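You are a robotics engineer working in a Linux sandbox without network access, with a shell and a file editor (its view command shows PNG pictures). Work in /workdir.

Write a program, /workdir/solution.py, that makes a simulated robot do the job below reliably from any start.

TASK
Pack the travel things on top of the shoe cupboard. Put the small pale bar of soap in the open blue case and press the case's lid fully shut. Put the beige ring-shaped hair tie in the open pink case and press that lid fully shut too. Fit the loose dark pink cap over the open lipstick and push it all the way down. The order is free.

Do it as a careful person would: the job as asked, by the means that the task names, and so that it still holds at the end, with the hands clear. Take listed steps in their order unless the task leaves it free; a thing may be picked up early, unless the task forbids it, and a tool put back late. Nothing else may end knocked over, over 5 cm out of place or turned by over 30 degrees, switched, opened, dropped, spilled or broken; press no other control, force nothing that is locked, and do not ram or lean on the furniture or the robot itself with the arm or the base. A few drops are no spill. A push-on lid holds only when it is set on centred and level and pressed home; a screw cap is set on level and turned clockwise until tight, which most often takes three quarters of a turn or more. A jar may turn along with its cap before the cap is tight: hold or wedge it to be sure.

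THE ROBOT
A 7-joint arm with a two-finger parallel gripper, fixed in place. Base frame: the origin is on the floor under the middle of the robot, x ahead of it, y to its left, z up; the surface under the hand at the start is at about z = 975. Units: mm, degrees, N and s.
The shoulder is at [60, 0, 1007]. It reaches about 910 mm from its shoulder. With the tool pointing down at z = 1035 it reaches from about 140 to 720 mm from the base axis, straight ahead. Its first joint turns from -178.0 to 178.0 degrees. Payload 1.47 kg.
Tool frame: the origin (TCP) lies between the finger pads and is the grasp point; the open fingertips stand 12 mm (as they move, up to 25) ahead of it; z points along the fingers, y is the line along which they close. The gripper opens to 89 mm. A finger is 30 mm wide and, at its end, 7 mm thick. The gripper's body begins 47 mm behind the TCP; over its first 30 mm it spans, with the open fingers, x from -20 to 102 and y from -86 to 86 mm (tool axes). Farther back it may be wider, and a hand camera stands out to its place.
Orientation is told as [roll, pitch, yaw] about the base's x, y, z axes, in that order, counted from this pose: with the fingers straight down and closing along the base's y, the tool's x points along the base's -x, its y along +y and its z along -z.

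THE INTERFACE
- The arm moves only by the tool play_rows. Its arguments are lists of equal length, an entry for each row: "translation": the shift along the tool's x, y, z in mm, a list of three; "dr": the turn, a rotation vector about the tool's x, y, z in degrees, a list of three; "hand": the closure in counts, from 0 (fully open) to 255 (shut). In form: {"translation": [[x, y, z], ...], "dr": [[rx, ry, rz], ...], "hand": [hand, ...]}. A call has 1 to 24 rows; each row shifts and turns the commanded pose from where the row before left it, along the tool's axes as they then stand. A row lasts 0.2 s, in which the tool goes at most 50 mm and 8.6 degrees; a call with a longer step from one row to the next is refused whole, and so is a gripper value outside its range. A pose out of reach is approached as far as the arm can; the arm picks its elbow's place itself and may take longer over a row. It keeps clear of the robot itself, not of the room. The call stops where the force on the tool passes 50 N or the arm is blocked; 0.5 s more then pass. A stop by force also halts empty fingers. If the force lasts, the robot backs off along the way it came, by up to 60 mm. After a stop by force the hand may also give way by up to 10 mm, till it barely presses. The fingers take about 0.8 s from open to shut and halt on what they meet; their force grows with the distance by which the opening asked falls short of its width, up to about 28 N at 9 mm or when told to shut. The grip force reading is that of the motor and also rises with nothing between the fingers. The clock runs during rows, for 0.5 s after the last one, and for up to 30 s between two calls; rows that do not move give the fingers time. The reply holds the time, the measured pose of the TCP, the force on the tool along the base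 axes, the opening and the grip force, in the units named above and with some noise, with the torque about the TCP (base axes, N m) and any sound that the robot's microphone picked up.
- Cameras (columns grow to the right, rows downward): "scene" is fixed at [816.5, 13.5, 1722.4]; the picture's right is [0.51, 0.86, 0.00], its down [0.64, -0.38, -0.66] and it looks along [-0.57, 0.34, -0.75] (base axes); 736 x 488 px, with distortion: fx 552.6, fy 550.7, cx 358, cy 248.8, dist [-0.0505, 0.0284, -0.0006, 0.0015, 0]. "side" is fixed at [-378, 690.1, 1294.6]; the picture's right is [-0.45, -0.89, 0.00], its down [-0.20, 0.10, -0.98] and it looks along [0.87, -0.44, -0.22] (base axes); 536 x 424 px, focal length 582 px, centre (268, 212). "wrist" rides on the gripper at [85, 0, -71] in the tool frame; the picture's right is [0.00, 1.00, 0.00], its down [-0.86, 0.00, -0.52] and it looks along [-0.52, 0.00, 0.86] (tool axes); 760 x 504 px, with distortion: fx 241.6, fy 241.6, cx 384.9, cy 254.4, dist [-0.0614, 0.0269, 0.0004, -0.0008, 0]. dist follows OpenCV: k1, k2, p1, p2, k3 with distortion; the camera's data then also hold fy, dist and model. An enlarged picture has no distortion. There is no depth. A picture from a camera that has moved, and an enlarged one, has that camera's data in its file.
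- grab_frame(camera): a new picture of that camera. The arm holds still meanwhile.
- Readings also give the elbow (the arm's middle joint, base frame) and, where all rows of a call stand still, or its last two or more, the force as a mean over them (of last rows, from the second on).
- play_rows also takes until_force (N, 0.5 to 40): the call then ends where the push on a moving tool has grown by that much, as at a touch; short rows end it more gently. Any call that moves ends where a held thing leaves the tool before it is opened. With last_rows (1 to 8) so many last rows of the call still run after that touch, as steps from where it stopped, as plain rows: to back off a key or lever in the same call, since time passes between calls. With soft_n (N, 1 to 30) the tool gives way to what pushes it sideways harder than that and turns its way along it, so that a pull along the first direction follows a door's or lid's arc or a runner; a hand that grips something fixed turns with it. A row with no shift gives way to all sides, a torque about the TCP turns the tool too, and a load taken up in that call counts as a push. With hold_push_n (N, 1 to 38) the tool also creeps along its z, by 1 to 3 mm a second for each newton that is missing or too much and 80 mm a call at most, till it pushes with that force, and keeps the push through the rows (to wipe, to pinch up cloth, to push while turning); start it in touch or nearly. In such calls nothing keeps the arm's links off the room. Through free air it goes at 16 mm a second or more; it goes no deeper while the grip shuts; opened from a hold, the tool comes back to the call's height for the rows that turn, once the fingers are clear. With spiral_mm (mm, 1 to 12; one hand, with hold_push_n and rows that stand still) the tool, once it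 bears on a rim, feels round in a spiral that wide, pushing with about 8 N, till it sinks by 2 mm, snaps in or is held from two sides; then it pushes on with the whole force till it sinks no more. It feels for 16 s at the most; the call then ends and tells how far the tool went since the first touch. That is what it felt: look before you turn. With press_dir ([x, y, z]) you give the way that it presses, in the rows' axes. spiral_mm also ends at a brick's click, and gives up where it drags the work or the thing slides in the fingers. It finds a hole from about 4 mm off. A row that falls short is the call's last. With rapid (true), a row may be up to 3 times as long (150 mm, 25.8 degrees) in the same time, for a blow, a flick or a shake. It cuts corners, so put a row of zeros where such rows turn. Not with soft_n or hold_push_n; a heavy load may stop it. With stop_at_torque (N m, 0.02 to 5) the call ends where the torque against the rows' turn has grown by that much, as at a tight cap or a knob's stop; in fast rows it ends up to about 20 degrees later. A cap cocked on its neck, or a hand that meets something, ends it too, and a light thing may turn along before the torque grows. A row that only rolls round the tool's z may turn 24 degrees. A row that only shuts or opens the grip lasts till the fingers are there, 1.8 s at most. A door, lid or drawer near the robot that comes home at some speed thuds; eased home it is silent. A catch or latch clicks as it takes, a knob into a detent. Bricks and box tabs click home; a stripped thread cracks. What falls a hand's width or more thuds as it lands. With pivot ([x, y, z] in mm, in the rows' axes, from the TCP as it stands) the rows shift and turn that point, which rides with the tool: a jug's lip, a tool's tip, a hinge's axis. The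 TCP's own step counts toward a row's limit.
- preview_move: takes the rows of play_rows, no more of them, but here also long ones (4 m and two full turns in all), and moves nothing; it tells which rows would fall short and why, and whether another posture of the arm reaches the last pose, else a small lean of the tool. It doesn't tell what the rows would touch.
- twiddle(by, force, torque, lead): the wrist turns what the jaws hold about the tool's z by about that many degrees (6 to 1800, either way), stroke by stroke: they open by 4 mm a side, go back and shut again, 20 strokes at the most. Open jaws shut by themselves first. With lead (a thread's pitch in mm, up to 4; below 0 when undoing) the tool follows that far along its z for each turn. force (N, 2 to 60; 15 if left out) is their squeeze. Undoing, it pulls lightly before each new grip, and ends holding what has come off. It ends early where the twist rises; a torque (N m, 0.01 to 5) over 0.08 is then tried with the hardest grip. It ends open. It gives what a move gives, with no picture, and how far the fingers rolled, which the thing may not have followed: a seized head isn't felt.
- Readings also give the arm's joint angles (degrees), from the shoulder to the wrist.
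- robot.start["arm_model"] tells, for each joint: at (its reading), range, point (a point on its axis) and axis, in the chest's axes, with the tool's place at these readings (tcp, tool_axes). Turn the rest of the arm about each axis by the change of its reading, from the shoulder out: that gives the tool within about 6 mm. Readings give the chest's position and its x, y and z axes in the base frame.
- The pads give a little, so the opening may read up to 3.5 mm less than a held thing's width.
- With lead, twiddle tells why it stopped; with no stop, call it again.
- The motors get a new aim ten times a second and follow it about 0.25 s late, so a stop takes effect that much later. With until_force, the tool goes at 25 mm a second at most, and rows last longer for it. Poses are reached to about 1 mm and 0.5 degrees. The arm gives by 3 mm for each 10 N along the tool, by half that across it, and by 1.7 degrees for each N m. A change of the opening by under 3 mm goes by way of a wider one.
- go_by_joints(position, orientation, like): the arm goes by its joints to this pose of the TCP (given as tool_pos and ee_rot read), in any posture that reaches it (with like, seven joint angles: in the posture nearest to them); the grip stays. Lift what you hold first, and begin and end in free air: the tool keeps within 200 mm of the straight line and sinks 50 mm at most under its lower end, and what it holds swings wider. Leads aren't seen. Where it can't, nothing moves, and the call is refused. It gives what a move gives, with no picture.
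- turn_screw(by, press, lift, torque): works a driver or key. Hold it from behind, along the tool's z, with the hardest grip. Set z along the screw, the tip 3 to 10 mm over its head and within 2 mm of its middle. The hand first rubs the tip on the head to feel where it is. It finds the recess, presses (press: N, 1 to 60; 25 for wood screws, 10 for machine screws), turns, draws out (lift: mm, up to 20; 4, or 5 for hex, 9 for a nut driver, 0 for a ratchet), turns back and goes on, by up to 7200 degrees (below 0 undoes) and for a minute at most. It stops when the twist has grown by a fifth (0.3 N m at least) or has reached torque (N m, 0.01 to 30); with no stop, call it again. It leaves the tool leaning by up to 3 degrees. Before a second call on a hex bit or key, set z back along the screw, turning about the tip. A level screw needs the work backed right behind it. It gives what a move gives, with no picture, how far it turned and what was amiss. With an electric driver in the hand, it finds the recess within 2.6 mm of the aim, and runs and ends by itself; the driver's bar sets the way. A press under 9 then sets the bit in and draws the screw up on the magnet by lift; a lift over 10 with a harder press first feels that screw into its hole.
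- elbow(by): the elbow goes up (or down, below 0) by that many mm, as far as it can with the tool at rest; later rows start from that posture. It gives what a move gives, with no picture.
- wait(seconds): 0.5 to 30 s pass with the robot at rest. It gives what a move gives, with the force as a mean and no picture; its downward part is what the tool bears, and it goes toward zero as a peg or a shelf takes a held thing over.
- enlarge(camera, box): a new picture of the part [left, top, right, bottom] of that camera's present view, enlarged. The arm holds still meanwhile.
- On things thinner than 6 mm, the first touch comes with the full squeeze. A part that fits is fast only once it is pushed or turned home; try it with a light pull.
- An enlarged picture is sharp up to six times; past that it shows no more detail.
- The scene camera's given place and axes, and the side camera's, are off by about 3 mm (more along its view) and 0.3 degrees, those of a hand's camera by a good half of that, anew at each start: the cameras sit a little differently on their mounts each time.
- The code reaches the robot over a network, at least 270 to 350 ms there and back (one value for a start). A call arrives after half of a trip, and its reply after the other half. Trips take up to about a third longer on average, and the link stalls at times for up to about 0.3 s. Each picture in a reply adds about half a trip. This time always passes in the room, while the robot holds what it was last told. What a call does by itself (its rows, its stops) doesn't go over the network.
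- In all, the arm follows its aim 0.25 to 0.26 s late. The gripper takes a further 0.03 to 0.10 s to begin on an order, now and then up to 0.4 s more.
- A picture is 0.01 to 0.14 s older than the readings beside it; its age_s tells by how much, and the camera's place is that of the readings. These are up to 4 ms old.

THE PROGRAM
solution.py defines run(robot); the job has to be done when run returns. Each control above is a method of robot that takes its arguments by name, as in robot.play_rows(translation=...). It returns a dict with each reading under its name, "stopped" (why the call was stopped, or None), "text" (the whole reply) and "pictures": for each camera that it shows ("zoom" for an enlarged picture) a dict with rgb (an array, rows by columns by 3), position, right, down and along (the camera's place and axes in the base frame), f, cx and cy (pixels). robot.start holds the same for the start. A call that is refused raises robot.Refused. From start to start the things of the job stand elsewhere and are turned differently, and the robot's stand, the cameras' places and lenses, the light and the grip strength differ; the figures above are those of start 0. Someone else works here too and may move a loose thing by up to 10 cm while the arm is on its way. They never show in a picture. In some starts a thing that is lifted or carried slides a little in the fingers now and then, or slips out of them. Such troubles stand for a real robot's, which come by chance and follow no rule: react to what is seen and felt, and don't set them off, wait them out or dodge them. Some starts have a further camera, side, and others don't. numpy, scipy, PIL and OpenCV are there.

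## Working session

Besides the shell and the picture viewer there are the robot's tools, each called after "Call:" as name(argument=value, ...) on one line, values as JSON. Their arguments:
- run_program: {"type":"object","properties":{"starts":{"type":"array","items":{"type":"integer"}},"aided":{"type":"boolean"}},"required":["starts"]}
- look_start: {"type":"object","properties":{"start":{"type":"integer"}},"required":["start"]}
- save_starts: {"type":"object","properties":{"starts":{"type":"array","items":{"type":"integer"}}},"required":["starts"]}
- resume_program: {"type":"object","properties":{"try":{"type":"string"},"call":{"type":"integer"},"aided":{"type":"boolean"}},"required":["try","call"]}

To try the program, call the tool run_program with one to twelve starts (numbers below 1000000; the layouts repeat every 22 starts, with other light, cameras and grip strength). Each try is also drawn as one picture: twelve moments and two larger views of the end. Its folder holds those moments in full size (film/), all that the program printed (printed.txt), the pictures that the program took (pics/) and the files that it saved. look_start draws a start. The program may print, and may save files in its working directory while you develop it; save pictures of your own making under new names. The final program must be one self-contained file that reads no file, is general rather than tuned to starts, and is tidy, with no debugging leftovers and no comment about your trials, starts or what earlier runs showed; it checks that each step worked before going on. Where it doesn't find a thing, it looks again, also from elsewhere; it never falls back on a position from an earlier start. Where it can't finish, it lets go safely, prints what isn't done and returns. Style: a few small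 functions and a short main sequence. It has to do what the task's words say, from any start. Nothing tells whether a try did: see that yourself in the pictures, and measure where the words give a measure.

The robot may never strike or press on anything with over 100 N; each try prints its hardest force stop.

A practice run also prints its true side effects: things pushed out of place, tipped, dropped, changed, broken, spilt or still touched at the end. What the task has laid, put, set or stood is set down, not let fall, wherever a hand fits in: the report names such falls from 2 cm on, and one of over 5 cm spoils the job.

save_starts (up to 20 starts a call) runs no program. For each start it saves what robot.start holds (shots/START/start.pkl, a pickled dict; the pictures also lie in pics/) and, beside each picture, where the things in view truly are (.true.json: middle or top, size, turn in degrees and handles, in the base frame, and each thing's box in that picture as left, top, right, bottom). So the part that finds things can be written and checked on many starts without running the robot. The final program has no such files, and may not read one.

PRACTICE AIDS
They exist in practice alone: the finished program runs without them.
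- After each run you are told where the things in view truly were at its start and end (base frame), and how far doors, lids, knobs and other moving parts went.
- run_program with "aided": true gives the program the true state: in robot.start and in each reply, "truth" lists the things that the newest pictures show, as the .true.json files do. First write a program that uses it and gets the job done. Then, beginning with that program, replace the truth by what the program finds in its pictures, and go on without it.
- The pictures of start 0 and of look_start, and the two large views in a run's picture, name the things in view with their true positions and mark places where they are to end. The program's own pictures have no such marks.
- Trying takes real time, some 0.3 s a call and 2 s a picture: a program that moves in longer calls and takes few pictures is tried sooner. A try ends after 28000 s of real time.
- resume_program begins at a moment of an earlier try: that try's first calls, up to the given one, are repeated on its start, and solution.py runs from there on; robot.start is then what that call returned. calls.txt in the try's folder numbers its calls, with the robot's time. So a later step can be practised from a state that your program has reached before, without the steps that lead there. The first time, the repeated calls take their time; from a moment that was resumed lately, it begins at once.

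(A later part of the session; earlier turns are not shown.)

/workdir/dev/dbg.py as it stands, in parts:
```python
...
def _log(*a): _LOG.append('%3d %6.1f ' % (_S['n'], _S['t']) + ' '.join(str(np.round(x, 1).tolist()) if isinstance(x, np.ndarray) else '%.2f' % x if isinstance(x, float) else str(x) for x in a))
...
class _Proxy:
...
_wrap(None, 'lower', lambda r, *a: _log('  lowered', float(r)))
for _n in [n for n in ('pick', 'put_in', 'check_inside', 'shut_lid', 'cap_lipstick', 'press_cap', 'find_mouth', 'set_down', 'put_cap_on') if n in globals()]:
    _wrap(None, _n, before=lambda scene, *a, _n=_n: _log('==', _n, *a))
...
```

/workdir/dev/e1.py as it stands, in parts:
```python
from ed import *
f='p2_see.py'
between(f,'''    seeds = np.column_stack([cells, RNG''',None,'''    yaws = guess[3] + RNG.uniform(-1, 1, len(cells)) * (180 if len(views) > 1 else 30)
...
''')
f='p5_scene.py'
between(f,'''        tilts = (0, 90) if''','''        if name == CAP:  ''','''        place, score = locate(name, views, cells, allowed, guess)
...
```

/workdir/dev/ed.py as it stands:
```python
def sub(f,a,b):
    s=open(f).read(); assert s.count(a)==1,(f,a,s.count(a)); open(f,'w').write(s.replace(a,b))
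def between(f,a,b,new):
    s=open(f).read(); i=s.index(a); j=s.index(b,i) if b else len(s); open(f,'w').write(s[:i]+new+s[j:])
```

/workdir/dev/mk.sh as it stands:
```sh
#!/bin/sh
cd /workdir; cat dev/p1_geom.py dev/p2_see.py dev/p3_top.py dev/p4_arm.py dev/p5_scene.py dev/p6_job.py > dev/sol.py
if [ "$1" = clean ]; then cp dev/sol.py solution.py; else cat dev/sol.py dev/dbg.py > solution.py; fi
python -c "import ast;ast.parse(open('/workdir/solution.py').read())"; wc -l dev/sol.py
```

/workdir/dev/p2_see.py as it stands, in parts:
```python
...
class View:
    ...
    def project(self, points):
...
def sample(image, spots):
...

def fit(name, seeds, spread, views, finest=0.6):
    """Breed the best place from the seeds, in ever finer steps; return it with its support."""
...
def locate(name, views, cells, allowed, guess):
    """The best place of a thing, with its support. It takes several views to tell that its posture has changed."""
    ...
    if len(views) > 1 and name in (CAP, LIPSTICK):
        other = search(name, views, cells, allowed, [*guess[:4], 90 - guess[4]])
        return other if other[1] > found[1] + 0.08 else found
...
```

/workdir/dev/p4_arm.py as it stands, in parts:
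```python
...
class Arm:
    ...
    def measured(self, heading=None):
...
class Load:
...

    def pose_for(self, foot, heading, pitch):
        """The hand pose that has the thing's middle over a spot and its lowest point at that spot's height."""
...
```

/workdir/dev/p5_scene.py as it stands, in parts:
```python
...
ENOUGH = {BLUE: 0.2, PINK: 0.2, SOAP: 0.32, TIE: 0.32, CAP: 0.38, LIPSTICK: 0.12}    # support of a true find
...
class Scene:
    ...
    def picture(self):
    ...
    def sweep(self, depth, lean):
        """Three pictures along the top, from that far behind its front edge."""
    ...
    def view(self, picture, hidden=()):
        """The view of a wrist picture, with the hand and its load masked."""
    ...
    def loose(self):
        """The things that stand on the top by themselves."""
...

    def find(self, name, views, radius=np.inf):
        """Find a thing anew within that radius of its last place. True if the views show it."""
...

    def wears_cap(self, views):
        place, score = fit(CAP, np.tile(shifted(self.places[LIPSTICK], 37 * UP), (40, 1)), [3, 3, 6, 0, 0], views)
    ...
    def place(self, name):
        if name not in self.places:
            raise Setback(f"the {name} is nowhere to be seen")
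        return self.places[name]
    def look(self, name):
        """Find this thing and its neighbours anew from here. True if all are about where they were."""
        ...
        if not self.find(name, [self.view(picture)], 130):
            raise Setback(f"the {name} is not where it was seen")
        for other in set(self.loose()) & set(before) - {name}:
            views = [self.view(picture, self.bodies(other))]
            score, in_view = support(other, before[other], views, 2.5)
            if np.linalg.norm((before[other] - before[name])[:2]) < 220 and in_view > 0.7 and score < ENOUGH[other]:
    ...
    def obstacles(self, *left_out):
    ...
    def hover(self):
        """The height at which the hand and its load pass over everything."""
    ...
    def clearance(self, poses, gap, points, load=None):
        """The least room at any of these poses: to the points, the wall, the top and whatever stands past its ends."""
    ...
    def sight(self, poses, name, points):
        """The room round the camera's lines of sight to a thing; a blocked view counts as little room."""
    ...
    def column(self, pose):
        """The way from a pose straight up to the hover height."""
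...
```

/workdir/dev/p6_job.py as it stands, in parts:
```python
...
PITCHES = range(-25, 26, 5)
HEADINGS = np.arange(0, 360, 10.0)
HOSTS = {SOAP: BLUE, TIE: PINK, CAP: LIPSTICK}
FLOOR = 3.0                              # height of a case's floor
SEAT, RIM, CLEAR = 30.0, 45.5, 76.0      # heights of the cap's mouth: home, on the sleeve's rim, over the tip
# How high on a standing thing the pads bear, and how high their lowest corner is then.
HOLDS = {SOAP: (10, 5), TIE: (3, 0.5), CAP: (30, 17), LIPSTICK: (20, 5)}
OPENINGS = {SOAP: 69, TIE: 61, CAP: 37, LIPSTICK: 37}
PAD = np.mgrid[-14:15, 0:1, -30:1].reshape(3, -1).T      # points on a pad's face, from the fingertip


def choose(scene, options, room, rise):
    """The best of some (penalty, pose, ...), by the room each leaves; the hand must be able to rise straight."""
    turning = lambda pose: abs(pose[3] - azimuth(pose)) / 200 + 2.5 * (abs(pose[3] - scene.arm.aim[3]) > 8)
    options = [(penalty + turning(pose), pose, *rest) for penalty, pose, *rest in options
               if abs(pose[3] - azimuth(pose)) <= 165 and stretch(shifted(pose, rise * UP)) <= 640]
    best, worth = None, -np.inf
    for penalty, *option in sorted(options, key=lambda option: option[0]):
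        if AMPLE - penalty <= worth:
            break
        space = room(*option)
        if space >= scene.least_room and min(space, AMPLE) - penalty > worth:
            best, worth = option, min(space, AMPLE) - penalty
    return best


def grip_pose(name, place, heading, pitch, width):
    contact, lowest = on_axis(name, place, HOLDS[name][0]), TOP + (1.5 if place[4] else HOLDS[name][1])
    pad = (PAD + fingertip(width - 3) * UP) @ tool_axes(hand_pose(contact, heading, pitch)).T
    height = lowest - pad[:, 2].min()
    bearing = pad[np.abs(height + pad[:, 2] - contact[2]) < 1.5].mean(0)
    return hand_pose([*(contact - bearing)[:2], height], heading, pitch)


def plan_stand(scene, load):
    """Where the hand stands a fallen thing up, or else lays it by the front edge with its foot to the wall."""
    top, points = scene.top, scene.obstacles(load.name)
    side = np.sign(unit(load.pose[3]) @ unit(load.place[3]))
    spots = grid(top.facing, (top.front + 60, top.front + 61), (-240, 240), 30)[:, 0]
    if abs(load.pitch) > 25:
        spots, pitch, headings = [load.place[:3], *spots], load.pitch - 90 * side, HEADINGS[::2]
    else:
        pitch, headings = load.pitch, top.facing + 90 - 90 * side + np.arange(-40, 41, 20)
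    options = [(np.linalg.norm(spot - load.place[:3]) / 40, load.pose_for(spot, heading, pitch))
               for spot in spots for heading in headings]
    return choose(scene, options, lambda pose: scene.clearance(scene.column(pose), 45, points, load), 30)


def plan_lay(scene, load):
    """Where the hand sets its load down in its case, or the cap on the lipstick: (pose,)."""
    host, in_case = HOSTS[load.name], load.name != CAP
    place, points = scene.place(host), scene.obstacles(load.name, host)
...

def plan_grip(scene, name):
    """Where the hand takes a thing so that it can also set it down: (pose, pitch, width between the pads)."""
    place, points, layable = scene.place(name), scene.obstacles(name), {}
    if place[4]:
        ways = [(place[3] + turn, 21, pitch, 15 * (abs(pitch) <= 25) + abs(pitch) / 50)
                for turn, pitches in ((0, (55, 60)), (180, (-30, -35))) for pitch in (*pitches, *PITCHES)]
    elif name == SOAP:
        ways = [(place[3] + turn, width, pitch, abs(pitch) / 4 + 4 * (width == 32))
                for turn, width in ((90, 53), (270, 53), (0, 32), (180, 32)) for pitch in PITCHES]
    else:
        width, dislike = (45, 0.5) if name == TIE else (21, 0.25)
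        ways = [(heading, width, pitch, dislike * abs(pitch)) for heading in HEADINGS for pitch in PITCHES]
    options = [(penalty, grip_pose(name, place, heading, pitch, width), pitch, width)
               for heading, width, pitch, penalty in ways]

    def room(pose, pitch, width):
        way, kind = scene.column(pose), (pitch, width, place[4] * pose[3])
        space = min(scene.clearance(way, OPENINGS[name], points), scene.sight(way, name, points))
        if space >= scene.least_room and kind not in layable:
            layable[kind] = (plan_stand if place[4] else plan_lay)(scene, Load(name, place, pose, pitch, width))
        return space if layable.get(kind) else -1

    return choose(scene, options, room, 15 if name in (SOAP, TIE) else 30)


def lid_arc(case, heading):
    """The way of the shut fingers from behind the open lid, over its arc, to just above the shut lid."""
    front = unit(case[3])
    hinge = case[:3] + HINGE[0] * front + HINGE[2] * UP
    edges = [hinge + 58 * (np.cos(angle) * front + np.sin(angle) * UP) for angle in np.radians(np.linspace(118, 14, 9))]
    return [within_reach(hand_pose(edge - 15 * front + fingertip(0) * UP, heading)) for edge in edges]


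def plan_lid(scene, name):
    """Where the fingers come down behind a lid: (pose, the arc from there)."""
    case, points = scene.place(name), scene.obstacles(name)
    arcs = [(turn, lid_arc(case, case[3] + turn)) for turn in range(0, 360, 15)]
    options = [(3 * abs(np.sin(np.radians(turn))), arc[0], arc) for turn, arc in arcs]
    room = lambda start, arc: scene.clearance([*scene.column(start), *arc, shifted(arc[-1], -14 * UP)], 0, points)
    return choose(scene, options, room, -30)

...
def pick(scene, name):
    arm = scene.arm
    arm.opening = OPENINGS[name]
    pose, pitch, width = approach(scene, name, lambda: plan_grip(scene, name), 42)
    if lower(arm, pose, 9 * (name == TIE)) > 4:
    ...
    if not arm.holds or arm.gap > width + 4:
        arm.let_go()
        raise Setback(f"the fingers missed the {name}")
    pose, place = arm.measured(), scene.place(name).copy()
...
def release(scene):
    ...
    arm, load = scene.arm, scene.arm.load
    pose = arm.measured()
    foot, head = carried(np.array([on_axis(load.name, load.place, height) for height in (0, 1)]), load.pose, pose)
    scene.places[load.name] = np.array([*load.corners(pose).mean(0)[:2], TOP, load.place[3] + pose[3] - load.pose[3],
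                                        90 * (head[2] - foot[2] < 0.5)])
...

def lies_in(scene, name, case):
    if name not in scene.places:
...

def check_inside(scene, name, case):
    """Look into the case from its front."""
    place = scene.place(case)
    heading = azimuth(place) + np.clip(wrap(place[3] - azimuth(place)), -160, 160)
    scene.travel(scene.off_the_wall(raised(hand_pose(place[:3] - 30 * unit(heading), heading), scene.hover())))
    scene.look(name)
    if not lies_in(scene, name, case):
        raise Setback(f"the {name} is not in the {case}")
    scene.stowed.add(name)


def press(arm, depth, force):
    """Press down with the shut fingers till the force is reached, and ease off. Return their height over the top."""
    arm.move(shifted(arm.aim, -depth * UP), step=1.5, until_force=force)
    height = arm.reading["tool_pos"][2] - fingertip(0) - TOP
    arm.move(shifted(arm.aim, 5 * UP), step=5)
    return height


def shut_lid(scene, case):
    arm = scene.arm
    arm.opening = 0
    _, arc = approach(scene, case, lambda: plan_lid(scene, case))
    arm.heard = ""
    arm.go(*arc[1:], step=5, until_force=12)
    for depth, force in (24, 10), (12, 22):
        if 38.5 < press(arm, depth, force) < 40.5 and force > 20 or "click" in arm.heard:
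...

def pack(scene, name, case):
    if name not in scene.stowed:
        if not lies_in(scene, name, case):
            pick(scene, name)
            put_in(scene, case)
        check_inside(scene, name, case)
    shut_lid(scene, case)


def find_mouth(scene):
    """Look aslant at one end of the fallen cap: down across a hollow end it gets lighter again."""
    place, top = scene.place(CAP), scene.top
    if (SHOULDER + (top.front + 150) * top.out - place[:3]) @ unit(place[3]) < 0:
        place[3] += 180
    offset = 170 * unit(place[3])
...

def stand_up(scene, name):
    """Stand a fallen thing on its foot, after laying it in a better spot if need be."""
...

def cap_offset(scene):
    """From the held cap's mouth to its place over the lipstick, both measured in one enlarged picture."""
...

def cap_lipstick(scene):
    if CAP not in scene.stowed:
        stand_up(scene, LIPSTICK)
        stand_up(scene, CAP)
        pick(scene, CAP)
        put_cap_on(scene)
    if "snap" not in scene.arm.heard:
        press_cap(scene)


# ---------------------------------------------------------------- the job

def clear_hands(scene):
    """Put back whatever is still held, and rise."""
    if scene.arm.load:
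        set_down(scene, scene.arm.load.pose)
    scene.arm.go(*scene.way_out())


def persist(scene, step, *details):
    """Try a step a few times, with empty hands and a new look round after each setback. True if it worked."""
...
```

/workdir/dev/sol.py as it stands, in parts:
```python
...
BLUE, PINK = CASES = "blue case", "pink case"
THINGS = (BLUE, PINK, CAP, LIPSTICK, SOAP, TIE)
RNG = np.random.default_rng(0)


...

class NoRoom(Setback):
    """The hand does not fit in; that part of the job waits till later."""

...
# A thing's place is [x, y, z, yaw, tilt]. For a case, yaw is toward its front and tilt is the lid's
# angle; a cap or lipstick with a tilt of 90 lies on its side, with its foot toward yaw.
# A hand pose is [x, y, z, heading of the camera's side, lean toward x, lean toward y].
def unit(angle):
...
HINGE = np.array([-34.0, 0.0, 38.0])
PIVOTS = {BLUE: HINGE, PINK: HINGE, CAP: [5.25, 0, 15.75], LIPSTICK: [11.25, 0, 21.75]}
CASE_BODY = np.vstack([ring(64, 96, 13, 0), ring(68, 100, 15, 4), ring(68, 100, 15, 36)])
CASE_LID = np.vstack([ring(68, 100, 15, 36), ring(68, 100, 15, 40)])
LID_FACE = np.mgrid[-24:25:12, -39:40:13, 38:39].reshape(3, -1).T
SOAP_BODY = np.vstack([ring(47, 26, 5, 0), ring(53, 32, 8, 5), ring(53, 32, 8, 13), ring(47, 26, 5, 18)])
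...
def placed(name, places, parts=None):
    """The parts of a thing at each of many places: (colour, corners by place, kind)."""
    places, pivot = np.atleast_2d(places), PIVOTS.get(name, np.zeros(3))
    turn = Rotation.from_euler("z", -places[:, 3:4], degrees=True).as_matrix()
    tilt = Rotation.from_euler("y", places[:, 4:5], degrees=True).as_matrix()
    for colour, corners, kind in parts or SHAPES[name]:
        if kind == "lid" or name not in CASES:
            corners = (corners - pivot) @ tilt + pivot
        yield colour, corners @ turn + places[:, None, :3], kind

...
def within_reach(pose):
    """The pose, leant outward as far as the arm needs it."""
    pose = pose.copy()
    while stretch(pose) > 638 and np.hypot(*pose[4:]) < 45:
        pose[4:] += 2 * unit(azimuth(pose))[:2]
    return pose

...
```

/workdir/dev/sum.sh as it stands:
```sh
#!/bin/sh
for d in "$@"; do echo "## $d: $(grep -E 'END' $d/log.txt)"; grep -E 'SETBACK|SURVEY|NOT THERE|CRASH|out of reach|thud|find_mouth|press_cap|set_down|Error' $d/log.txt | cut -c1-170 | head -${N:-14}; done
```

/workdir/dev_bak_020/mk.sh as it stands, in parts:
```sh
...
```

```bash
cd /workdir/dev; python - <<'E'
from ed import *
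# geometry
sub('p1_geom.py','''class NoRoom(Setback):
    """The hand does not fit in; that part of the job waits till later."""''','''class Postponed(Setback):
    """A step cannot be done as things stand; that part of the job waits till later."""''')
sub('p1_geom.py','''# angle; a cap or lipstick with a tilt of 90 lies on its side, with its foot toward yaw.''','''# angle; a cap or lipstick with a tilt of 90 lies on its side, with its foot toward yaw, and 180 is upside down.''')
sub('p1_geom.py','''PIVOTS = {BLUE: HINGE, PINK: HINGE, CAP: [5.25, 0, 15.75], LIPSTICK: [11.25, 0, 21.75]}
''','''FLOOR, LID = 3.0, 40.0                   # heights of a case's floor and of its shut lid
HALF_LENGTHS = {CAP: 20.9, LIPSTICK: 33.0}
''')
sub('p1_geom.py','ring(68, 100, 15, 40)])\nLID_FACE','ring(68, 100, 15, LID)])\nLID_FACE')
sub('p1_geom.py','''    places, pivot = np.atleast_2d(places), PIVOTS.get(name, np.zeros(3))
''','''    places = np.atleast_2d(places)
''')
sub('p1_geom.py','''        if kind == "lid" or name not in CASES:
            corners = (corners - pivot) @ tilt + pivot
''','''        if kind == "lid":
            corners = (corners - HINGE) @ tilt + HINGE
        elif name in HALF_LENGTHS:
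            half = HALF_LENGTHS[name]
            corners = (corners - half * UP) @ tilt + np.where(places[:, 4, None, None] == 90, 10.5, half) * UP
''')
sub('p1_geom.py','''    pose = pose.copy()
    while stretch(pose) > 638 and np.hypot(*pose[4:]) < 45:
        pose[4:] += 2 * unit(azimuth(pose))[:2]
''','''    pose, outward = pose.copy(), unit(azimuth(pose))[:2]
    while stretch(pose) > 638 and pose[4:] @ outward < 45:
        pose[4:] += 2 * outward
''')
# seeing
sub('p2_see.py','[*guess[:4], 90 - guess[4]]','[*guess[:4], 90 * (guess[4] != 90)]')
sub('p2_see.py','''def fit(name, seeds''','''def mouth_up(cap, view):
    """Whether the top of a standing cap is a dark hole in a lighter rim."""
    middle, rim = sample(view.logs[..., 1], view.project(cap[:3] + rounds((3, 41.5), (9.5, 41.5)).reshape(2, -1, 3)))
    return np.median(rim) > np.median(middle) + 0.7


def fit(name, seeds''')
# scene
between('p5_scene.py','    def find(self, name','    def wears_cap','''    def case_under(self, point):
        """The case that a point is in or over, if any."""
        for case in set(CASES) & set(self.places):
            sides = unit(self.places[case][3] + np.array([0, 90])) @ (point - self.places[case][:3])
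            if (np.abs(sides) < [31, 47]).all():
                return case
        return None

    def ground(self, point):
        """The height of what a thing at that point rests on."""
        case = self.case_under(point)
        return TOP + (0 if not case else FLOOR if self.places[case][4] else LID)

    def find(self, name, views, radius=np.inf):
        """Find a thing anew within that radius of its last place. True if the views show it."""
        guess = self.places.get(name, np.array([*self.top.cells[0, 0], 0, 100 if name in CASES else 0]))
        guess = raised(guess, self.ground(guess[:3]) if len(views) == 1 and name not in CASES else TOP)
        cells = self.top.cells + (guess[2] - TOP) * UP
        near = np.linalg.norm(cells - guess[:3], axis=2) < radius
        place, score = locate(name, views, cells, near & (np.linalg.norm(cells - SHOULDER, axis=2) < 800), guess)
        if name == CAP:                  # its outline does not tell its ends apart
            place[3] = guess[3] + wrap(2 * (place[3] - guess[3])) / 2
        found = score >= ENOUGH[name] * (0.7 if np.linalg.norm((place - guess)[[0, 1, 4]]) < 6 else 1)
        if found:
            self.places[name] = place
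        return found

    def survey(self):
        """Look over the whole top; while something is missing, also into the cases and from other sides."""
        missing = self.loose()
        for depth, lean in (130, 17), (-40, 30), (190, -5):
            self.arm.go(*self.way_out())
            views = [self.view(picture) for picture in self.sweep(depth, lean)]
            missing = [name for name in missing if not self.find(name, views)]
            if LIPSTICK in missing and LIPSTICK in self.places and self.wears_cap(views):
                self.stowed |= {CAP, LIPSTICK}
            missing = [name for name in missing if name not in self.stowed and not self.find_at_cases(name)]
            if not missing:
                break
        self.places = {name: place for name, place in self.places.items() if name not in missing}
        self.stale = False

    def find_at_cases(self, name):
        """Look for a thing that is carried about in the open cases and on the shut ones. True if it is there."""
        for case in sorted(set(CASES) & set(self.places)) if name in HOSTS else ():
            self.face(case)
            self.places[name] = self.places[case] * [1, 1, 1, 1, 0]
            if self.find(name, [self.view(self.picture())], 50):
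                return True
            del self.places[name]
        return False

    def face(self, case):
        """Bring the camera over the front of a case."""
        place = self.place(case)
        heading = azimuth(place) + np.clip(wrap(place[3] - azimuth(place)), -160, 160)
        self.travel(self.off_the_wall(raised(hand_pose(place[:3] - 45 * unit(heading), heading), self.hover())))

''')
sub('p5_scene.py','''            raise Setback(f"the {name} is nowhere to be seen")''','''            self.stale = True
            raise Postponed(f"the {name} is nowhere to be seen")''')
sub('p5_scene.py','''            raise Setback(f"the {name} is not where it was seen")
''','''            raise Setback(f"the {name} is not where it was seen")
        if name == CAP and before[CAP][4] != 90:
            self.places[CAP][4] = 180 * mouth_up(self.places[CAP], self.view(picture))
''')
sub('p1_geom.py','''THINGS = (BLUE, PINK, CAP, LIPSTICK, SOAP, TIE)
''','''THINGS = (BLUE, PINK, CAP, LIPSTICK, SOAP, TIE)
HOSTS = {SOAP: BLUE, TIE: PINK, CAP: LIPSTICK}
''')
sub('p6_job.py','''HOSTS = {SOAP: BLUE, TIE: PINK, CAP: LIPSTICK}
FLOOR = 3.0                              # height of a case's floor
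''','')
s=open('p6_job.py').read().replace('NoRoom','Postponed'); open('p6_job.py','w').write(s)
between('p6_job.py','def choose(','def plan_lay','''def choose(scene, options, room, rise):
    """The best of some (penalty, pose, ...), by the room each leaves; the hand must be able to rise straight."""
    slack = 4 * bool(scene.arm.load)     # a plan made before the grip is not given up for a few mm
    turning = lambda pose: abs(pose[3] - azimuth(pose)) / 200 + 2.5 * (abs(pose[3] - scene.arm.aim[3]) > 8)
    options = [(penalty + turning(pose), pose, *rest) for penalty, pose, *rest in options
               if abs(pose[3] - azimuth(pose)) <= 165 + slack and stretch(shifted(pose, rise * UP)) <= 640 + slack]
    best, worth = None, -np.inf
    for penalty, *option in sorted(options, key=lambda option: option[0]):
        if AMPLE - penalty <= worth:
            break
        space = room(*option)
        if space >= max(scene.least_room - slack, 1) and min(space, AMPLE) - penalty > worth:
            best, worth = option, min(space, AMPLE) - penalty
    return best


def turned_over(pitch):
    """The pitch at which a steep grip has turned its load by a quarter; any other grip keeps its pitch."""
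    return pitch - 90 * np.sign(pitch) * (pitch in STEEP)


def grip_pose(name, place, heading, pitch, width):
    if place[4] == 180 and pitch in STEEP:           # held so that it can be laid on its side
        lying = np.array([*place[:3], heading + 180 * (pitch > 0), 90])
        load = Load(name, lying, grip_pose(name, lying, heading, turned_over(pitch), width), pitch, width)
        return load.pose_for(place[:3], heading, pitch)
    height, lowest = HOLDS[name]
    contact, lowest = (on_axis(name, place, height), 1.5) if place[4] == 90 else (place[:3] + height * UP, lowest)
    pad = (PAD + fingertip(width - 3) * UP) @ tool_axes(hand_pose(contact, heading, pitch)).T
    z = place[2] + lowest - pad[:, 2].min()
    bearing = pad[np.abs(z + pad[:, 2] - contact[2]) < 1.5].mean(0)
    return hand_pose([*(contact - bearing)[:2], z], heading, pitch)


def opening_for(scene, name):
    """How far the fingers open round a thing; less within a case."""
    return OPENINGS[name] - 8 * (scene.place(name)[2] == TOP + FLOOR)


def plan_turn(scene, load):
    """Where the hand sets a fallen thing down: upright, or else with room for the steep grip that comes next."""
    top, points = scene.top, scene.obstacles(load.name)
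    spots = grid(top.facing, (top.front + 60, top.front + 141), (-240, top.ends[1] - 50), 40).reshape(-1, 3)
    next_pitches = () if load.pitch in STEEP and load.place[4] == 90 else (-30, 55)
    options = [(np.linalg.norm(spot - load.place[:3]) / 40, load.pose_for(spot, heading, turned_over(load.pitch)))
               for spot in spots for heading in top.facing + np.arange(-40, 41, 20)]

    def room(pose):
        grips = [hand_pose([*pose[:2], TOP + 30], pose[3], pitch) for pitch in next_pitches]
        return min(scene.clearance(scene.column(grip), 45, points, load if grip is pose else None)
                   for grip in [pose, *grips])

    return choose(scene, options, room, 30)


''')
sub('p6_job.py','''HEADINGS = np.arange(0, 360, 10.0)
''','''STEEP = (-35, -30, 55, 60)
HEADINGS = np.arange(0, 360, 10.0)
''')
between('p6_job.py','def plan_grip(','def lid_arc','''def plan_grip(scene, name):
    """Where the hand takes a thing so that it can also set it down: (pose, pitch, width between the pads)."""
    place, points, layable = scene.place(name), scene.obstacles(name), {}
    points = points[points[:, 2] > place[2]]
    if place[4]:
        ways = [(place[3] + turn, 21, pitch, 15 * (pitch not in STEEP) + abs(pitch) / 50)
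                for pitch in (*STEEP, *PITCHES)
                for turn in (HEADINGS[::2] if place[4] == 180 else [180 * (pitch < 0)] if pitch in STEEP else [0, 180])]
    elif name == SOAP:
        ways = [(place[3] + turn, width, pitch, abs(pitch) / 4 + 4 * (width == 32))
                for turn, width in ((90, 53), (270, 53), (0, 32), (180, 32)) for pitch in PITCHES]
    else:
        width, dislike = (45, 0.5) if name == TIE else (21, 0.25)
        ways = [(heading, width, pitch, dislike * abs(pitch)) for heading in HEADINGS for pitch in PITCHES]
    options = [(penalty, grip_pose(name, place, heading, pitch, width), pitch, width)
               for heading, width, pitch, penalty in ways]

    def room(pose, pitch, width):
        way = scene.column(pose)
        space = min(scene.clearance(way, opening_for(scene, name), points), scene.sight(way, name, points))
        if space >= scene.least_room and (pitch, width) not in layable:
            layable[pitch, width] = (plan_turn if place[4] else plan_lay)(scene, Load(name, place, pose, pitch, width))
        return space if layable.get((pitch, width)) else -1

    return choose(scene, options, room, 15 if name in (SOAP, TIE) else 30)


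def plan_slide(scene, name, case):
    """Where the shut fingers come down on a thing in a case, and where they have it in the middle: (pose, pose)."""
    place, points = scene.place(name), scene.obstacles(name)
    turn = wrap(2 * (scene.place(case)[3] + 90 - place[3])) / 2 * (name == SOAP)
    height = (FLOOR + (18 if name == SOAP else 5) + fingertip(0)) * UP
    starts = [hand_pose(raised(place, TOP)[:3] + height, heading) for heading in HEADINGS]
    options = [(0, start, hand_pose(scene.place(case)[:3] + height, start[3] + turn)) for start in starts
               if abs(start[3] + turn - azimuth(start)) < 165]
    room = lambda start, end: min(scene.clearance([*scene.column(start), *scene.column(end)], 0, points) - 3,
                                  scene.sight(scene.column(start), name, points))
    return choose(scene, options, room, 40)


''')
sub('p6_job.py','    arm.opening = OPENINGS[name]\n','    arm.opening = opening_for(scene, name)\n')
between('p6_job.py','    scene.places[load.name] = np.array([*load.corners','    arm.let_go()\n    arm.go(*scene.column','''    tilt = 90 * round(1 - (head - foot)[2])
    yaw = azimuth(SHOULDER + foot - head) if tilt == 90 else load.place[3] + pose[3] - load.pose[3]
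    middle = load.corners(pose).mean(0)
    scene.places[load.name] = np.array([*middle[:2], scene.ground(middle), yaw, tilt])
''')
between('p6_job.py','def lies_in(','def press(arm','''def check_inside(scene, name, case):
    scene.face(case)
    scene.look(name)
    if scene.case_under(scene.place(name)[:3]) != case:
        raise Setback(f"the {name} is not in the {case}")
    scene.stowed.add(name)


def slide_to_middle(scene, name, case):
    """Bring a thing that has fallen into a case to where the fingers fit round it."""
    arm = scene.arm
    for _ in range(3):
        scene.face(case)
        scene.look(case)
        scene.look(name)
        offset = scene.place(name) - scene.place(case)
        if np.linalg.norm(offset[:2]) < 3 and (name == TIE or abs(np.cos(np.radians(offset[3]))) < 0.25):
            return
        arm.opening = 0
        start, end = approach(scene, name, lambda: plan_slide(scene, name, case), 10)
        lower(arm, start, 10)
        arm.move(raised(end, arm.aim[2]), step=3, hold_push_n=2)
        arm.go(*scene.column(arm.aim))


''')
between('p6_job.py','def pack(','def find_mouth','''def pack(scene, name, case):
    """A thing that has fallen into its case is laid in anew, as long as there is room to."""
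    if name not in scene.stowed:
        within = scene.case_under(scene.place(name)[:3])
        if within != case or scene.least_room > 3:
            if within and scene.place(within)[4]:
                slide_to_middle(scene, name, within)
            pick(scene, name)
            put_in(scene, case)
        check_inside(scene, name, case)
    shut_lid(scene, case)


''')
between('p6_job.py','def stand_up(','def cap_offset','')
between('p6_job.py','def cap_lipstick(','# -----','''def cap_lipstick(scene):
    """What has fallen over is first stood on its foot again, a quarter turn at a time."""
    for _ in range(7):
        if CAP in scene.stowed:
            break
        name = LIPSTICK if scene.place(LIPSTICK)[4] else CAP
        if name == CAP and scene.place(CAP)[4] == 90:
            find_mouth(scene)
        pick(scene, name)
        if scene.arm.load.place[4]:
            set_down(scene, *plan_turn(scene, scene.arm.load) or [scene.arm.load.pose])
        else:
            put_cap_on(scene)
    else:
        raise Postponed("the fallen cap or lipstick does not come upright")
    if "snap" not in scene.arm.heard:
        press_cap(scene)


''')
E
cat > t_drop.py <<'E'

# ======== practice only: open the fingers at random while carrying
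_DROPS = {SOAP: 1, TIE: 1, CAP: 2}
_real_getattr = _Proxy.__getattr__
def _dropping(s, name):
    call = _real_getattr(s, name)
    if name != 'play_rows': return call
    def wrapped(**kw):
        sc = _S.get('scene'); ld = sc and sc.arm.load
        rng = _S.setdefault('rng', np.random.default_rng(int(abs(s.start['pictures']['wrist']['rgb'][::7, ::7].sum())) + SEED))
        n = len(kw['hand'])
        if ld and _DROPS.get(ld.name) and 'hold_push_n' not in kw and s.last['tool_pos'][2] + 50 * (n > 12) > 1060 and sc.arm.holds and n >= 4 and not ld.place[4]:
            rows = [k for k in range(4 * (n > 12), n - 2) if rng.random() < HAZARD]
            if rows:
                k = rows[0]; _DROPS[ld.name] -= 1; h = kw['hand'][0]
                kw['hand'] = [h] * k + [max(h - 75, 0)] * 2 + [h] * (n - k - 2)
                _log('TESTDROP', ld.name, 'row', k, 'of', n)
                r = call(**kw)
                if sc.arm.opening + 2.5 < r['finger_gap']: r = call(translation=[[0, 0, 0]] * 4, dr=[[0, 0, 0]] * 4, hand=[h] * 4)
                s.last = r; return r
        s.last = call(**kw); return s.last
    return wrapped
_Proxy.__getattr__ = _dropping
_Proxy.last = {'tool_pos': [0, 0, 0]}
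SEED, HAZARD = 1, 0.07
E
cat mkt.sh; sed -i "s/'set_down', 'put_cap_on')/'set_down', 'put_cap_on', 'slide_to_middle')/" dbg.py; sed -i "s/SETBACK|SURVEY/TESTDROP|slide_to|SETBACK|SURVEY/" sum.sh; cd ..; sh dev/mkt.sh t_drop.py; tail -32 solution.py | head -12; awk 'length>120{print FILENAME": "FNR": "length}' dev/sol.py
```

```text
#!/bin/sh
cd /workdir; sh dev/mk.sh; cat dev/sol.py dev/$1 dev/dbg.py > solution.py
1109 dev/sol.py
    t = _S['T'][n]; a = wrap(p[3] - t[3]) if n in CASES else wrap(2 * (p[3] - t[3])) / 2 if n == SOAP else 0
    return 'err %.1f %.0f%s' % (np.hypot(*(p - t)[:2]), a, '' if n in _S['fresh'] else ' (old)')
def _fitlog(r, name, seeds, spread, views, *a):
    sc = _S.get('scene'); ld = sc and sc.arm.load
    if ld and ld.name == name:
        t = _S['T'].get(name); ex = ''
        if name in _S['fresh']: ex = ('true centre', (t[:3] - sc.arm.aim[:3]) @ tool_axes(sc.arm.aim), 'est', (ld.corners(ld.pose).mean(0) + (r[0] - ld.place)[:3] - ld.pose[:3]) @ tool_axes(ld.pose), 'tilt', t[4])
        _log('  inhand', name, r[1].item(), 'shift', (r[0] - ld.place)[:3] @ tool_axes(ld.pose), *ex)
    else: _log('  fit', name, len(views), r[1].item(), r[0], _err(LIPSTICK if name == 'sleeve' else name, r[0]))
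_wrap(None, 'fit', _fitlog)
_wrap(Scene, '__init__', lambda r, s, arm: (_log('top', s.top.facing, s.top.front, s.top.ends, 'mount', s.mount - CAMERA, 'white', s.white * 10, 'clutter', len(s.clutter)), pickle.dump((s.places, s.clutter, {k: v for k, v in vars(s.top).items()}), open('scene.pk', 'wb'))), lambda s, arm: _S.__setitem__('scene', s))
_wrap(Scene, 'still_there', lambda r, *a: r or _log('NOT THERE'))
```

```bash
cd /workdir; cat > dev/mkd.sh <<'E'
#!/bin/sh
cd /workdir; sh dev/mk.sh; cat dev/sol.py dev/dbg.py dev/${1:-t_drop.py} > solution.py
E
sh dev/mkd.sh; cat > dev/plan2.py <<'E'
import sys,glob,pickle,time; sys.path.insert(0,'/workdir/dev')
from sol import *
from multiprocessing import Pool
def mk(d):
    places,clutter,top=pickle.load(open(d+'/scene.pk','rb'))
    sc=Scene.__new__(Scene); sc.places=places; sc.clutter=clutter; sc.top=Top.__new__(Top); vars(sc.top).update(top); sc.stowed=set(); sc.least_room=8
    class A: pass
    sc.arm=A(); sc.arm.load=None; sc.arm.aim=np.array([400,300,1100,45,0,0.]); return sc
def one(d):
    rng=np.random.default_rng(int(d[-3:])); out=[]
    for tilt in (180,90,90):
        sc=mk(d); t0=time.time()
        for n,c in (SOAP,BLUE),(TIE,PINK): sc.places[c][4]=0; sc.places[n]=sc.places[c]*[1,1,1,1,0]
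        while True:
            p=SHOULDER+(sc.top.front+rng.uniform(15,340))*sc.top.out+rng.uniform(-200,250)*sc.top.right; p[2]=TOP
            if not sc.case_under(p) and np.linalg.norm((sc.obstacles(CAP)-p)[:,:2],axis=1).min()>25 and np.linalg.norm(p-SHOULDER)<720: break
        sc.places[CAP]=np.array([*p,rng.uniform(-180,180),tilt]); steps=[]
        for k in range(6):
            for sc.least_room in (8,4,1.5):
                sc.arm.load=None; g=plan_grip(sc,CAP)
                if g: break
            if not g: steps.append('NONE'); break
            pose,pitch,w=g; sc.arm.aim=pose; ld=sc.arm.load=Load(CAP,sc.places[CAP],pose,pitch,w)
            if not ld.place[4]: steps.append('ok'); break
            q,=plan_turn(sc,ld); sc.arm.aim=q
            foot,head=carried(np.array([on_axis(CAP,ld.place,h) for h in (0,1)]),ld.pose,q); tl=90*round(1-(head-foot)[2])
            low=(box_corners(hand_boxes(21))[:2].reshape(-1,3)@tool_axes(q).T+q[:3])[:,2].min()-TOP
            sc.places[CAP]=np.array([*ld.corners(q).mean(0)[:2],TOP,azimuth(SHOULDER+foot-head),tl]); steps.append('r%g p%d->%d(%.0f)'%(sc.least_room,pitch,tl,low))
        out.append('%s %d depth %.0f %s %.0fs'%(d[-3:],tilt,(p-SHOULDER)@sc.top.out-sc.top.front,steps,time.time()-t0))
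    for n,c in (SOAP,BLUE),(TIE,PINK):
        sc=mk(d); cs=sc.places[c]; res=[]
        for a,b in ((8,24),(-8,-24),(-8,24)):
            sc.places[n]=np.array([*(cs[:3]+a*unit(cs[3])+b*unit(cs[3]+90)+FLOOR*UP),cs[3]+70,0]); res.append(bool(plan_slide(sc,n,c)))
        sc.places[n]=np.array([*(cs[:3]+FLOOR*UP+[1,1,0]),cs[3]+95,0])
        for sc.least_room in (8,4,1.5):
            if plan_grip(sc,n): break
        out.append('   %s slide %s grip at %g'%(n,res,sc.least_room))
    return out
if __name__=='__main__':
    for o in Pool(2).map(one,sorted(glob.glob('/workdir/runs/020_start*'))): print('\n'.join(o))
E
time python dev/plan2.py
```

```text
1109 dev/sol.py
Still running in the background as job /tmp/bash_jobs.1000/8e287dc7342e (pid 4894).
```

```bash
cat /tmp/bash_jobs.1000/8e287dc7342e/stdout /tmp/bash_jobs.1000/8e287dc7342e/stderr
```

```text
1109 dev/sol.py
200 180 depth 225 ['r8 p55->90(1)', 'r8 p55->0(10)', 'ok'] 1s
200 90 depth 73 ['r8 p-30->0(10)', 'ok'] 0s
200 90 depth 186 ['r8 p0->90(2)', 'r8 p0->90(2)', 'r8 p0->90(2)', 'r8 p0->90(2)', 'r8 p0->90(2)', 'r8 p0->90(2)'] 2s
   soap slide [False, False, False] grip at 4
   hair tie slide [False, False, False] grip at 8
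201 180 depth 337 ['r4 p55->90(1)', 'r8 p55->0(10)', 'ok'] 7s
201 90 depth 207 ['r8 p0->90(2)', 'r8 p55->0(10)', 'ok'] 6s
201 90 depth 64 ['r8 p0->90(2)', 'r8 p0->90(2)', 'r8 p0->90(2)', 'r8 p0->90(2)', 'r8 p0->90(2)', 'r8 p0->90(2)'] 2s
   soap slide [False, False, False] grip at 4
   hair tie slide [False, False, False] grip at 8
202 180 depth 280 ['r8 p55->90(1)', 'r8 p55->0(10)', 'ok'] 3s
202 90 depth 158 ['r8 p0->90(2)', 'r8 p55->0(10)', 'ok'] 9s
202 90 depth 186 ['r8 p0->90(2)', 'r8 p55->0(10)', 'ok'] 1s
   soap slide [False, False, False] grip at 1.5
   hair tie slide [False, False, False] grip at 8
203 180 depth 269 ['r8 p55->90(1)', 'r8 p55->0(10)', 'ok'] 7s
203 90 depth 90 ['r8 p0->90(2)', 'r8 p55->0(10)', 'ok'] 5s
203 90 depth 216 ['r8 p0->90(2)', 'r8 p55->0(10)', 'ok'] 6s
   soap slide [False, False, False] grip at 4
   hair tie slide [False, False, False] grip at 8
204 180 depth 18 ['r8 p55->90(1)', 'r8 p55->0(10)', 'ok'] 1s
204 90 depth 103 ['r8 p-30->0(10)', 'ok'] 0s
204 90 depth 154 ['NONE'] 1s
   soap slide [False, False, False] grip at 4
   hair tie slide [False, False, False] grip at 8
205 180 depth 310 ['r8 p55->90(1)', 'r8 p55->0(10)', 'ok'] 2s
205 90 depth 77 ['r4 p-20->90(1)', 'r8 p0->90(2)', 'r8 p0->90(2)', 'r8 p0->90(2)', 'r8 p0->90(2)', 'r8 p0->90(2)'] 2s
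205 90 depth 165 ['r8 p0->90(2)', 'r8 p-30->0(10)', 'ok'] 4s
   soap slide [False, False, False] grip at 4
   hair tie slide [False, False, False] grip at 8
206 180 depth 295 ['r4 p-35->90(1)', 'r1.5 p10->90(1)', 'r4 p15->90(1)', 'r4 p15->90(1)', 'r4 p15->90(1)', 'r4 p15->90(1)'] 277s
206 90 depth 120 ['r1.5 p-5->90(1)', 'r4 p15->90(1)', 'r4 p15->90(1)', 'r4 p15->90(1)', 'r4 p15->90(1)', 'r4 p15->90(1)'] 310s
206 90 depth 291 ['r8 p55->0(10)', 'ok'] 2s
   soap slide [False, False, False] grip at 4
   hair tie slide [False, False, False] grip at 8
207 180 depth 105 ['r8 p55->90(1)', 'r8 p55->0(10)', 'ok'] 1s
207 90 depth 202 ['r8 p-30->0(10)', 'ok'] 1s
207 90 depth 289 ['r8 p25->90(1)', 'r8 p55->0(10)', 'ok'] 1s
   soap slide [False, False, False] grip at 4
   hair tie slide [False, False, False] grip at 8
208 180 depth 82 ['r8 p-30->90(1)', 'r8 p-30->0(10)', 'ok'] 1s
208 90 depth 272 ['r8 p15->90(1)', 'r8 p0->90(2)', 'r8 p0->90(2)', 'r8 p0->90(2)', 'r8 p0->90(2)', 'r8 p0->90(2)'] 2s
208 90 depth 103 ['r8 p0->90(2)', 'r8 p55->0(10)', 'ok'] 1s
   soap slide [False, False, False] grip at 4
   hair tie slide [False, False, False] grip at 8
209 180 depth 108 ['r8 p-30->90(1)', 'r8 p10->90(1)', 'r8 p-30->0(10)', 'ok'] 1s
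209 90 depth 256 ['r8 p-30->0(10)', 'ok'] 0s
209 90 depth 51 ['r8 p-30->0(10)', 'ok'] 0s
   soap slide [False, False, False] grip at 1.5
   hair tie slide [False, False, False] grip at 8
210 180 depth 250 ['r8 p-30->90(1)', 'NONE'] 18s
210 90 depth 165 ['r4 p-15->90(1)', 'r4 p-15->90(1)', 'r4 p-15->90(1)', 'r4 p-15->90(1)', 'r4 p-15->90(1)', 'r4 p-15->90(1)'] 593s
210 90 depth 254 ['NONE'] 0s
   soap slide [False, False, False] grip at 4
   hair tie slide [False, False, False] grip at 8
211 180 depth 160 ['r8 p-30->90(1)', 'r8 p10->90(1)', 'r8 p0->90(2)', 'r8 p0->90(2)', 'r8 p0->90(2)', 'r8 p0->90(2)'] 3s
211 90 depth 224 ['r8 p0->90(2)', 'r8 p5->90(1)', 'r8 p5->90(1)', 'r8 p5->90(1)', 'r8 p5->90(1)', 'r8 p5->90(1)'] 2s
211 90 depth 317 ['NONE'] 0s
   soap slide [False, False, False] grip at 4
   hair tie slide [False, False, False] grip at 8

real	11m56.813s
user	22m45.856s
sys	0m0.206s
```

```bash
cd /workdir/dev; python - <<'E'
from ed import *
between('p6_job.py','def choose(','    best, worth = None','''def attainable(pose, rise, slack=0):
    """Whether the wrist turns that far, and the hand can rise straight from there."""
    return abs(pose[3] - azimuth(pose)) <= 165 + slack and stretch(shifted(pose, rise * UP)) <= 640 + slack


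def choose(scene, options, room, rise):
    """The best of some (penalty, pose, ...), by the room each leaves."""
    slack = 4 * bool(scene.arm.load)     # a plan made before the grip is not given up for a few mm
    turning = lambda pose: abs(pose[3] - azimuth(pose)) / 200 + 2.5 * (abs(pose[3] - scene.arm.aim[3]) > 8)
    options = [(penalty + turning(pose), pose, *rest) for penalty, pose, *rest in options
               if attainable(pose, rise, slack)]
''')
between('p6_job.py','def grip_pose(','def plan_lay','''def grip_pose(name, place, heading, pitch, width):
    if place[4] == 180 and pitch in STEEP:           # held so that it can be laid on its side
        lying = np.array([*place[:3], heading + 180 * (pitch > 0), 90])
        load = Load(name, lying, grip_pose(name, lying, heading, turned_over(pitch), width), pitch, width)
        return load.pose_for(place[:3], heading, pitch)
    height, lowest = HOLDS[name]
    contact = place[:3] + height * UP
    if place[4] == 90:
        contact, lowest = on_axis(name, place, height if width == 21 else width / 2), 1.5
    pad = (PAD + fingertip(width - 3) * UP) @ tool_axes(hand_pose(contact, heading, pitch)).T
    z = place[2] + lowest - pad[:, 2].min()
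    bearing = pad[np.abs(z + pad[:, 2] - contact[2]) < 1.5].mean(0)
    return hand_pose([*(contact - bearing)[:2], z], heading, pitch)


def opening_for(place, width):
    """How far the fingers open round a thing; less within a case."""
    return width + (8 if place[2] == TOP + FLOOR else 16)


def plan_turn(scene, load):
    """Where the hand sets a fallen thing down: upright, or else with room for the steep grip that comes next."""
    top, points = scene.top, scene.obstacles(load.name)
    spots = grid(top.facing, (top.front + 50, top.front + 151), (-240, top.ends[1] - 50), 50).reshape(-1, 3)
    options = [(np.linalg.norm(spot - load.place[:3]) / 40, load.pose_for(spot, heading, turned_over(load.pitch)))
               for spot in spots for heading in HEADINGS[::3]]

    def room(pose):
        place, rooms = load.place_from(pose), [AMPLE]
        if place[4]:
            grips = [grip_pose(load.name, place, place[3] + 180 * (pitch < 0), pitch, 21) for pitch in (-30, 55)]
            rooms = [scene.clearance([grip], 37, points) - 4 for grip in grips if attainable(grip, 30, -10)]
        return min(max(rooms, default=-1), scene.clearance(scene.column(pose), load.width + 8, points, load))

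    return choose(scene, options, room, 30)


''')
sub('p6_job.py','''OPENINGS = {SOAP: 69, TIE: 61, CAP: 37, LIPSTICK: 37}
''','')
between('p6_job.py','def plan_grip(','def plan_slide','''def grips(name, place):
    """The ways to take a thing: (heading, width between the pads, pitch, penalty)."""
    if name == SOAP:
        return [(place[3] + turn, width, pitch, abs(pitch) / 4 + 4 * (width == 32))
                for turn, width in ((90, 53), (270, 53), (0, 32), (180, 32)) for pitch in PITCHES]
    if place[4] == 90:
        across = [(turn, 21 if turn % 180 == 0 else 2 * HALF_LENGTHS[name]) for turn in (0, 90, 180, 270)]
        return ([(place[3] + 180 * (pitch < 0), 21, pitch, 0) for pitch in STEEP]
                + [(place[3] + turn, width, pitch, 15 + width / 10 + abs(pitch) / 10)
                   for turn, width in across for pitch in PITCHES])
    width, dislike = (45, 0.5) if name == TIE else (21, 0.25)
    return [(heading, width, pitch, -15 if pitch in STEEP else dislike * abs(pitch))
            for heading in HEADINGS for pitch in (*PITCHES, *(STEEP if place[4] else ()))]


def plan_grip(scene, name):
    """Where the hand takes a thing so that it can also set it down: (pose, pitch, width between the pads)."""
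    place, points, layable = scene.place(name), scene.obstacles(name), {}
    points = points[points[:, 2] > place[2]]
    options = [(penalty, grip_pose(name, place, heading, pitch, width), pitch, width)
               for heading, width, pitch, penalty in grips(name, place)]

    def room(pose, pitch, width):
        way = scene.column(pose)
        space = min(scene.clearance(way, opening_for(place, width), points), scene.sight(way, name, points))
        if space < scene.least_room or place[4] and pitch not in STEEP:
            return space
        if (pitch, width) not in layable:
            layable[pitch, width] = (plan_turn if place[4] else plan_lay)(scene, Load(name, place, pose, pitch, width))
        return space if layable[pitch, width] else -1

    return choose(scene, options, room, 15 if name in (SOAP, TIE) else 30)


''')
sub('p6_job.py','''    arm.opening = opening_for(scene, name)
    pose, pitch, width = approach(scene, name, lambda: plan_grip(scene, name), 42)
''','''
    def plan():
        chosen = plan_grip(scene, name)
        arm.opening = opening_for(scene.place(name), chosen[2]) if chosen else arm.opening
        return chosen

    pose, pitch, width = approach(scene, name, plan, 42)
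''')
between('p6_job.py','''    pose = arm.measured()
    foot, head''','    arm.let_go()\n    arm.go(*scene.column','''    place = load.place_from(arm.measured())
    scene.places[load.name] = raised(place, scene.ground(place[:3]))
''')
sub('p4_arm.py','''    def pose_for(self''','''    def place_from(self, pose):
        """The place on the top that the thing has when the hand sets it down at that pose."""
        foot, head = carried(np.array([on_axis(self.name, self.place, height) for height in (0, 1)]), self.pose, pose)
        tilt = 90 * round(1 - (head - foot)[2])
        yaw = azimuth(SHOULDER + foot - head) if tilt == 90 else self.place[3] + pose[3] - self.pose[3]
        return np.array([*self.corners(pose).mean(0)[:2], TOP, yaw, tilt])

    def pose_for(self''')
sub('p6_job.py','''        if scene.arm.load.place[4]:
            set_down(scene, *plan_turn(scene, scene.arm.load) or [scene.arm.load.pose])
        else:
            put_cap_on(scene)
''','''        if not scene.arm.load.place[4]:
            put_cap_on(scene)
        elif chosen := plan_turn(scene, scene.arm.load):
            set_down(scene, *chosen)
        else:
            raise Postponed(f"there is no room to stand the {name} up")
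''')
sub('plan2.py','''q,=plan_turn(sc,ld); sc.arm.aim=q''','''q=plan_turn(sc,ld)
            if not q: steps.append('NOTURN'); break
            q,=q; sc.arm.aim=q''')
sub('plan2.py',"'r%g p%d->%d(%.0f)'%(sc.least_room,pitch,tl,low)","'r%g p%d w%d->%d'%(sc.least_room,pitch,w,tl)")
E
sh mk.sh; python - <<'E'
import sys; sys.path.insert(0,'/workdir/dev')
from plan2 import *
sc=mk('/workdir/runs/020_start200'); cs=sc.places[PINK]
sc.places[TIE]=np.array([*(cs[:3]+8*unit(cs[3])+24*unit(cs[3]+90)+FLOOR*UP),cs[3]+70,0]); pts=sc.obstacles(TIE)
for t in range(0,360,45):
    a=hand_pose(sc.places[TIE][:3]+(5+fingertip(0))*UP,cs[3]+t); b=hand_pose(cs[:3]+(8+fingertip(0))*UP,cs[3]+t)
    print(t,[round(float(x),1) for x in (sc.clearance(sc.column(a),0,pts),sc.clearance(sc.column(b),0,pts),sc.sight(sc.column(a),TIE,pts))])
E
```

```text
1133 dev/sol.py
0 [8.7, 8.9, 4.5]
45 [0.0, 0.0, 4.5]
90 [0.0, 0.0, 4.5]
135 [0.3, 0.0, 5.0]
180 [9.5, 9.7, 4.5]
225 [0.0, 0.0, 4.5]
270 [0.0, 0.0, 17.7]
315 [0.3, 0.0, 9.1]
```

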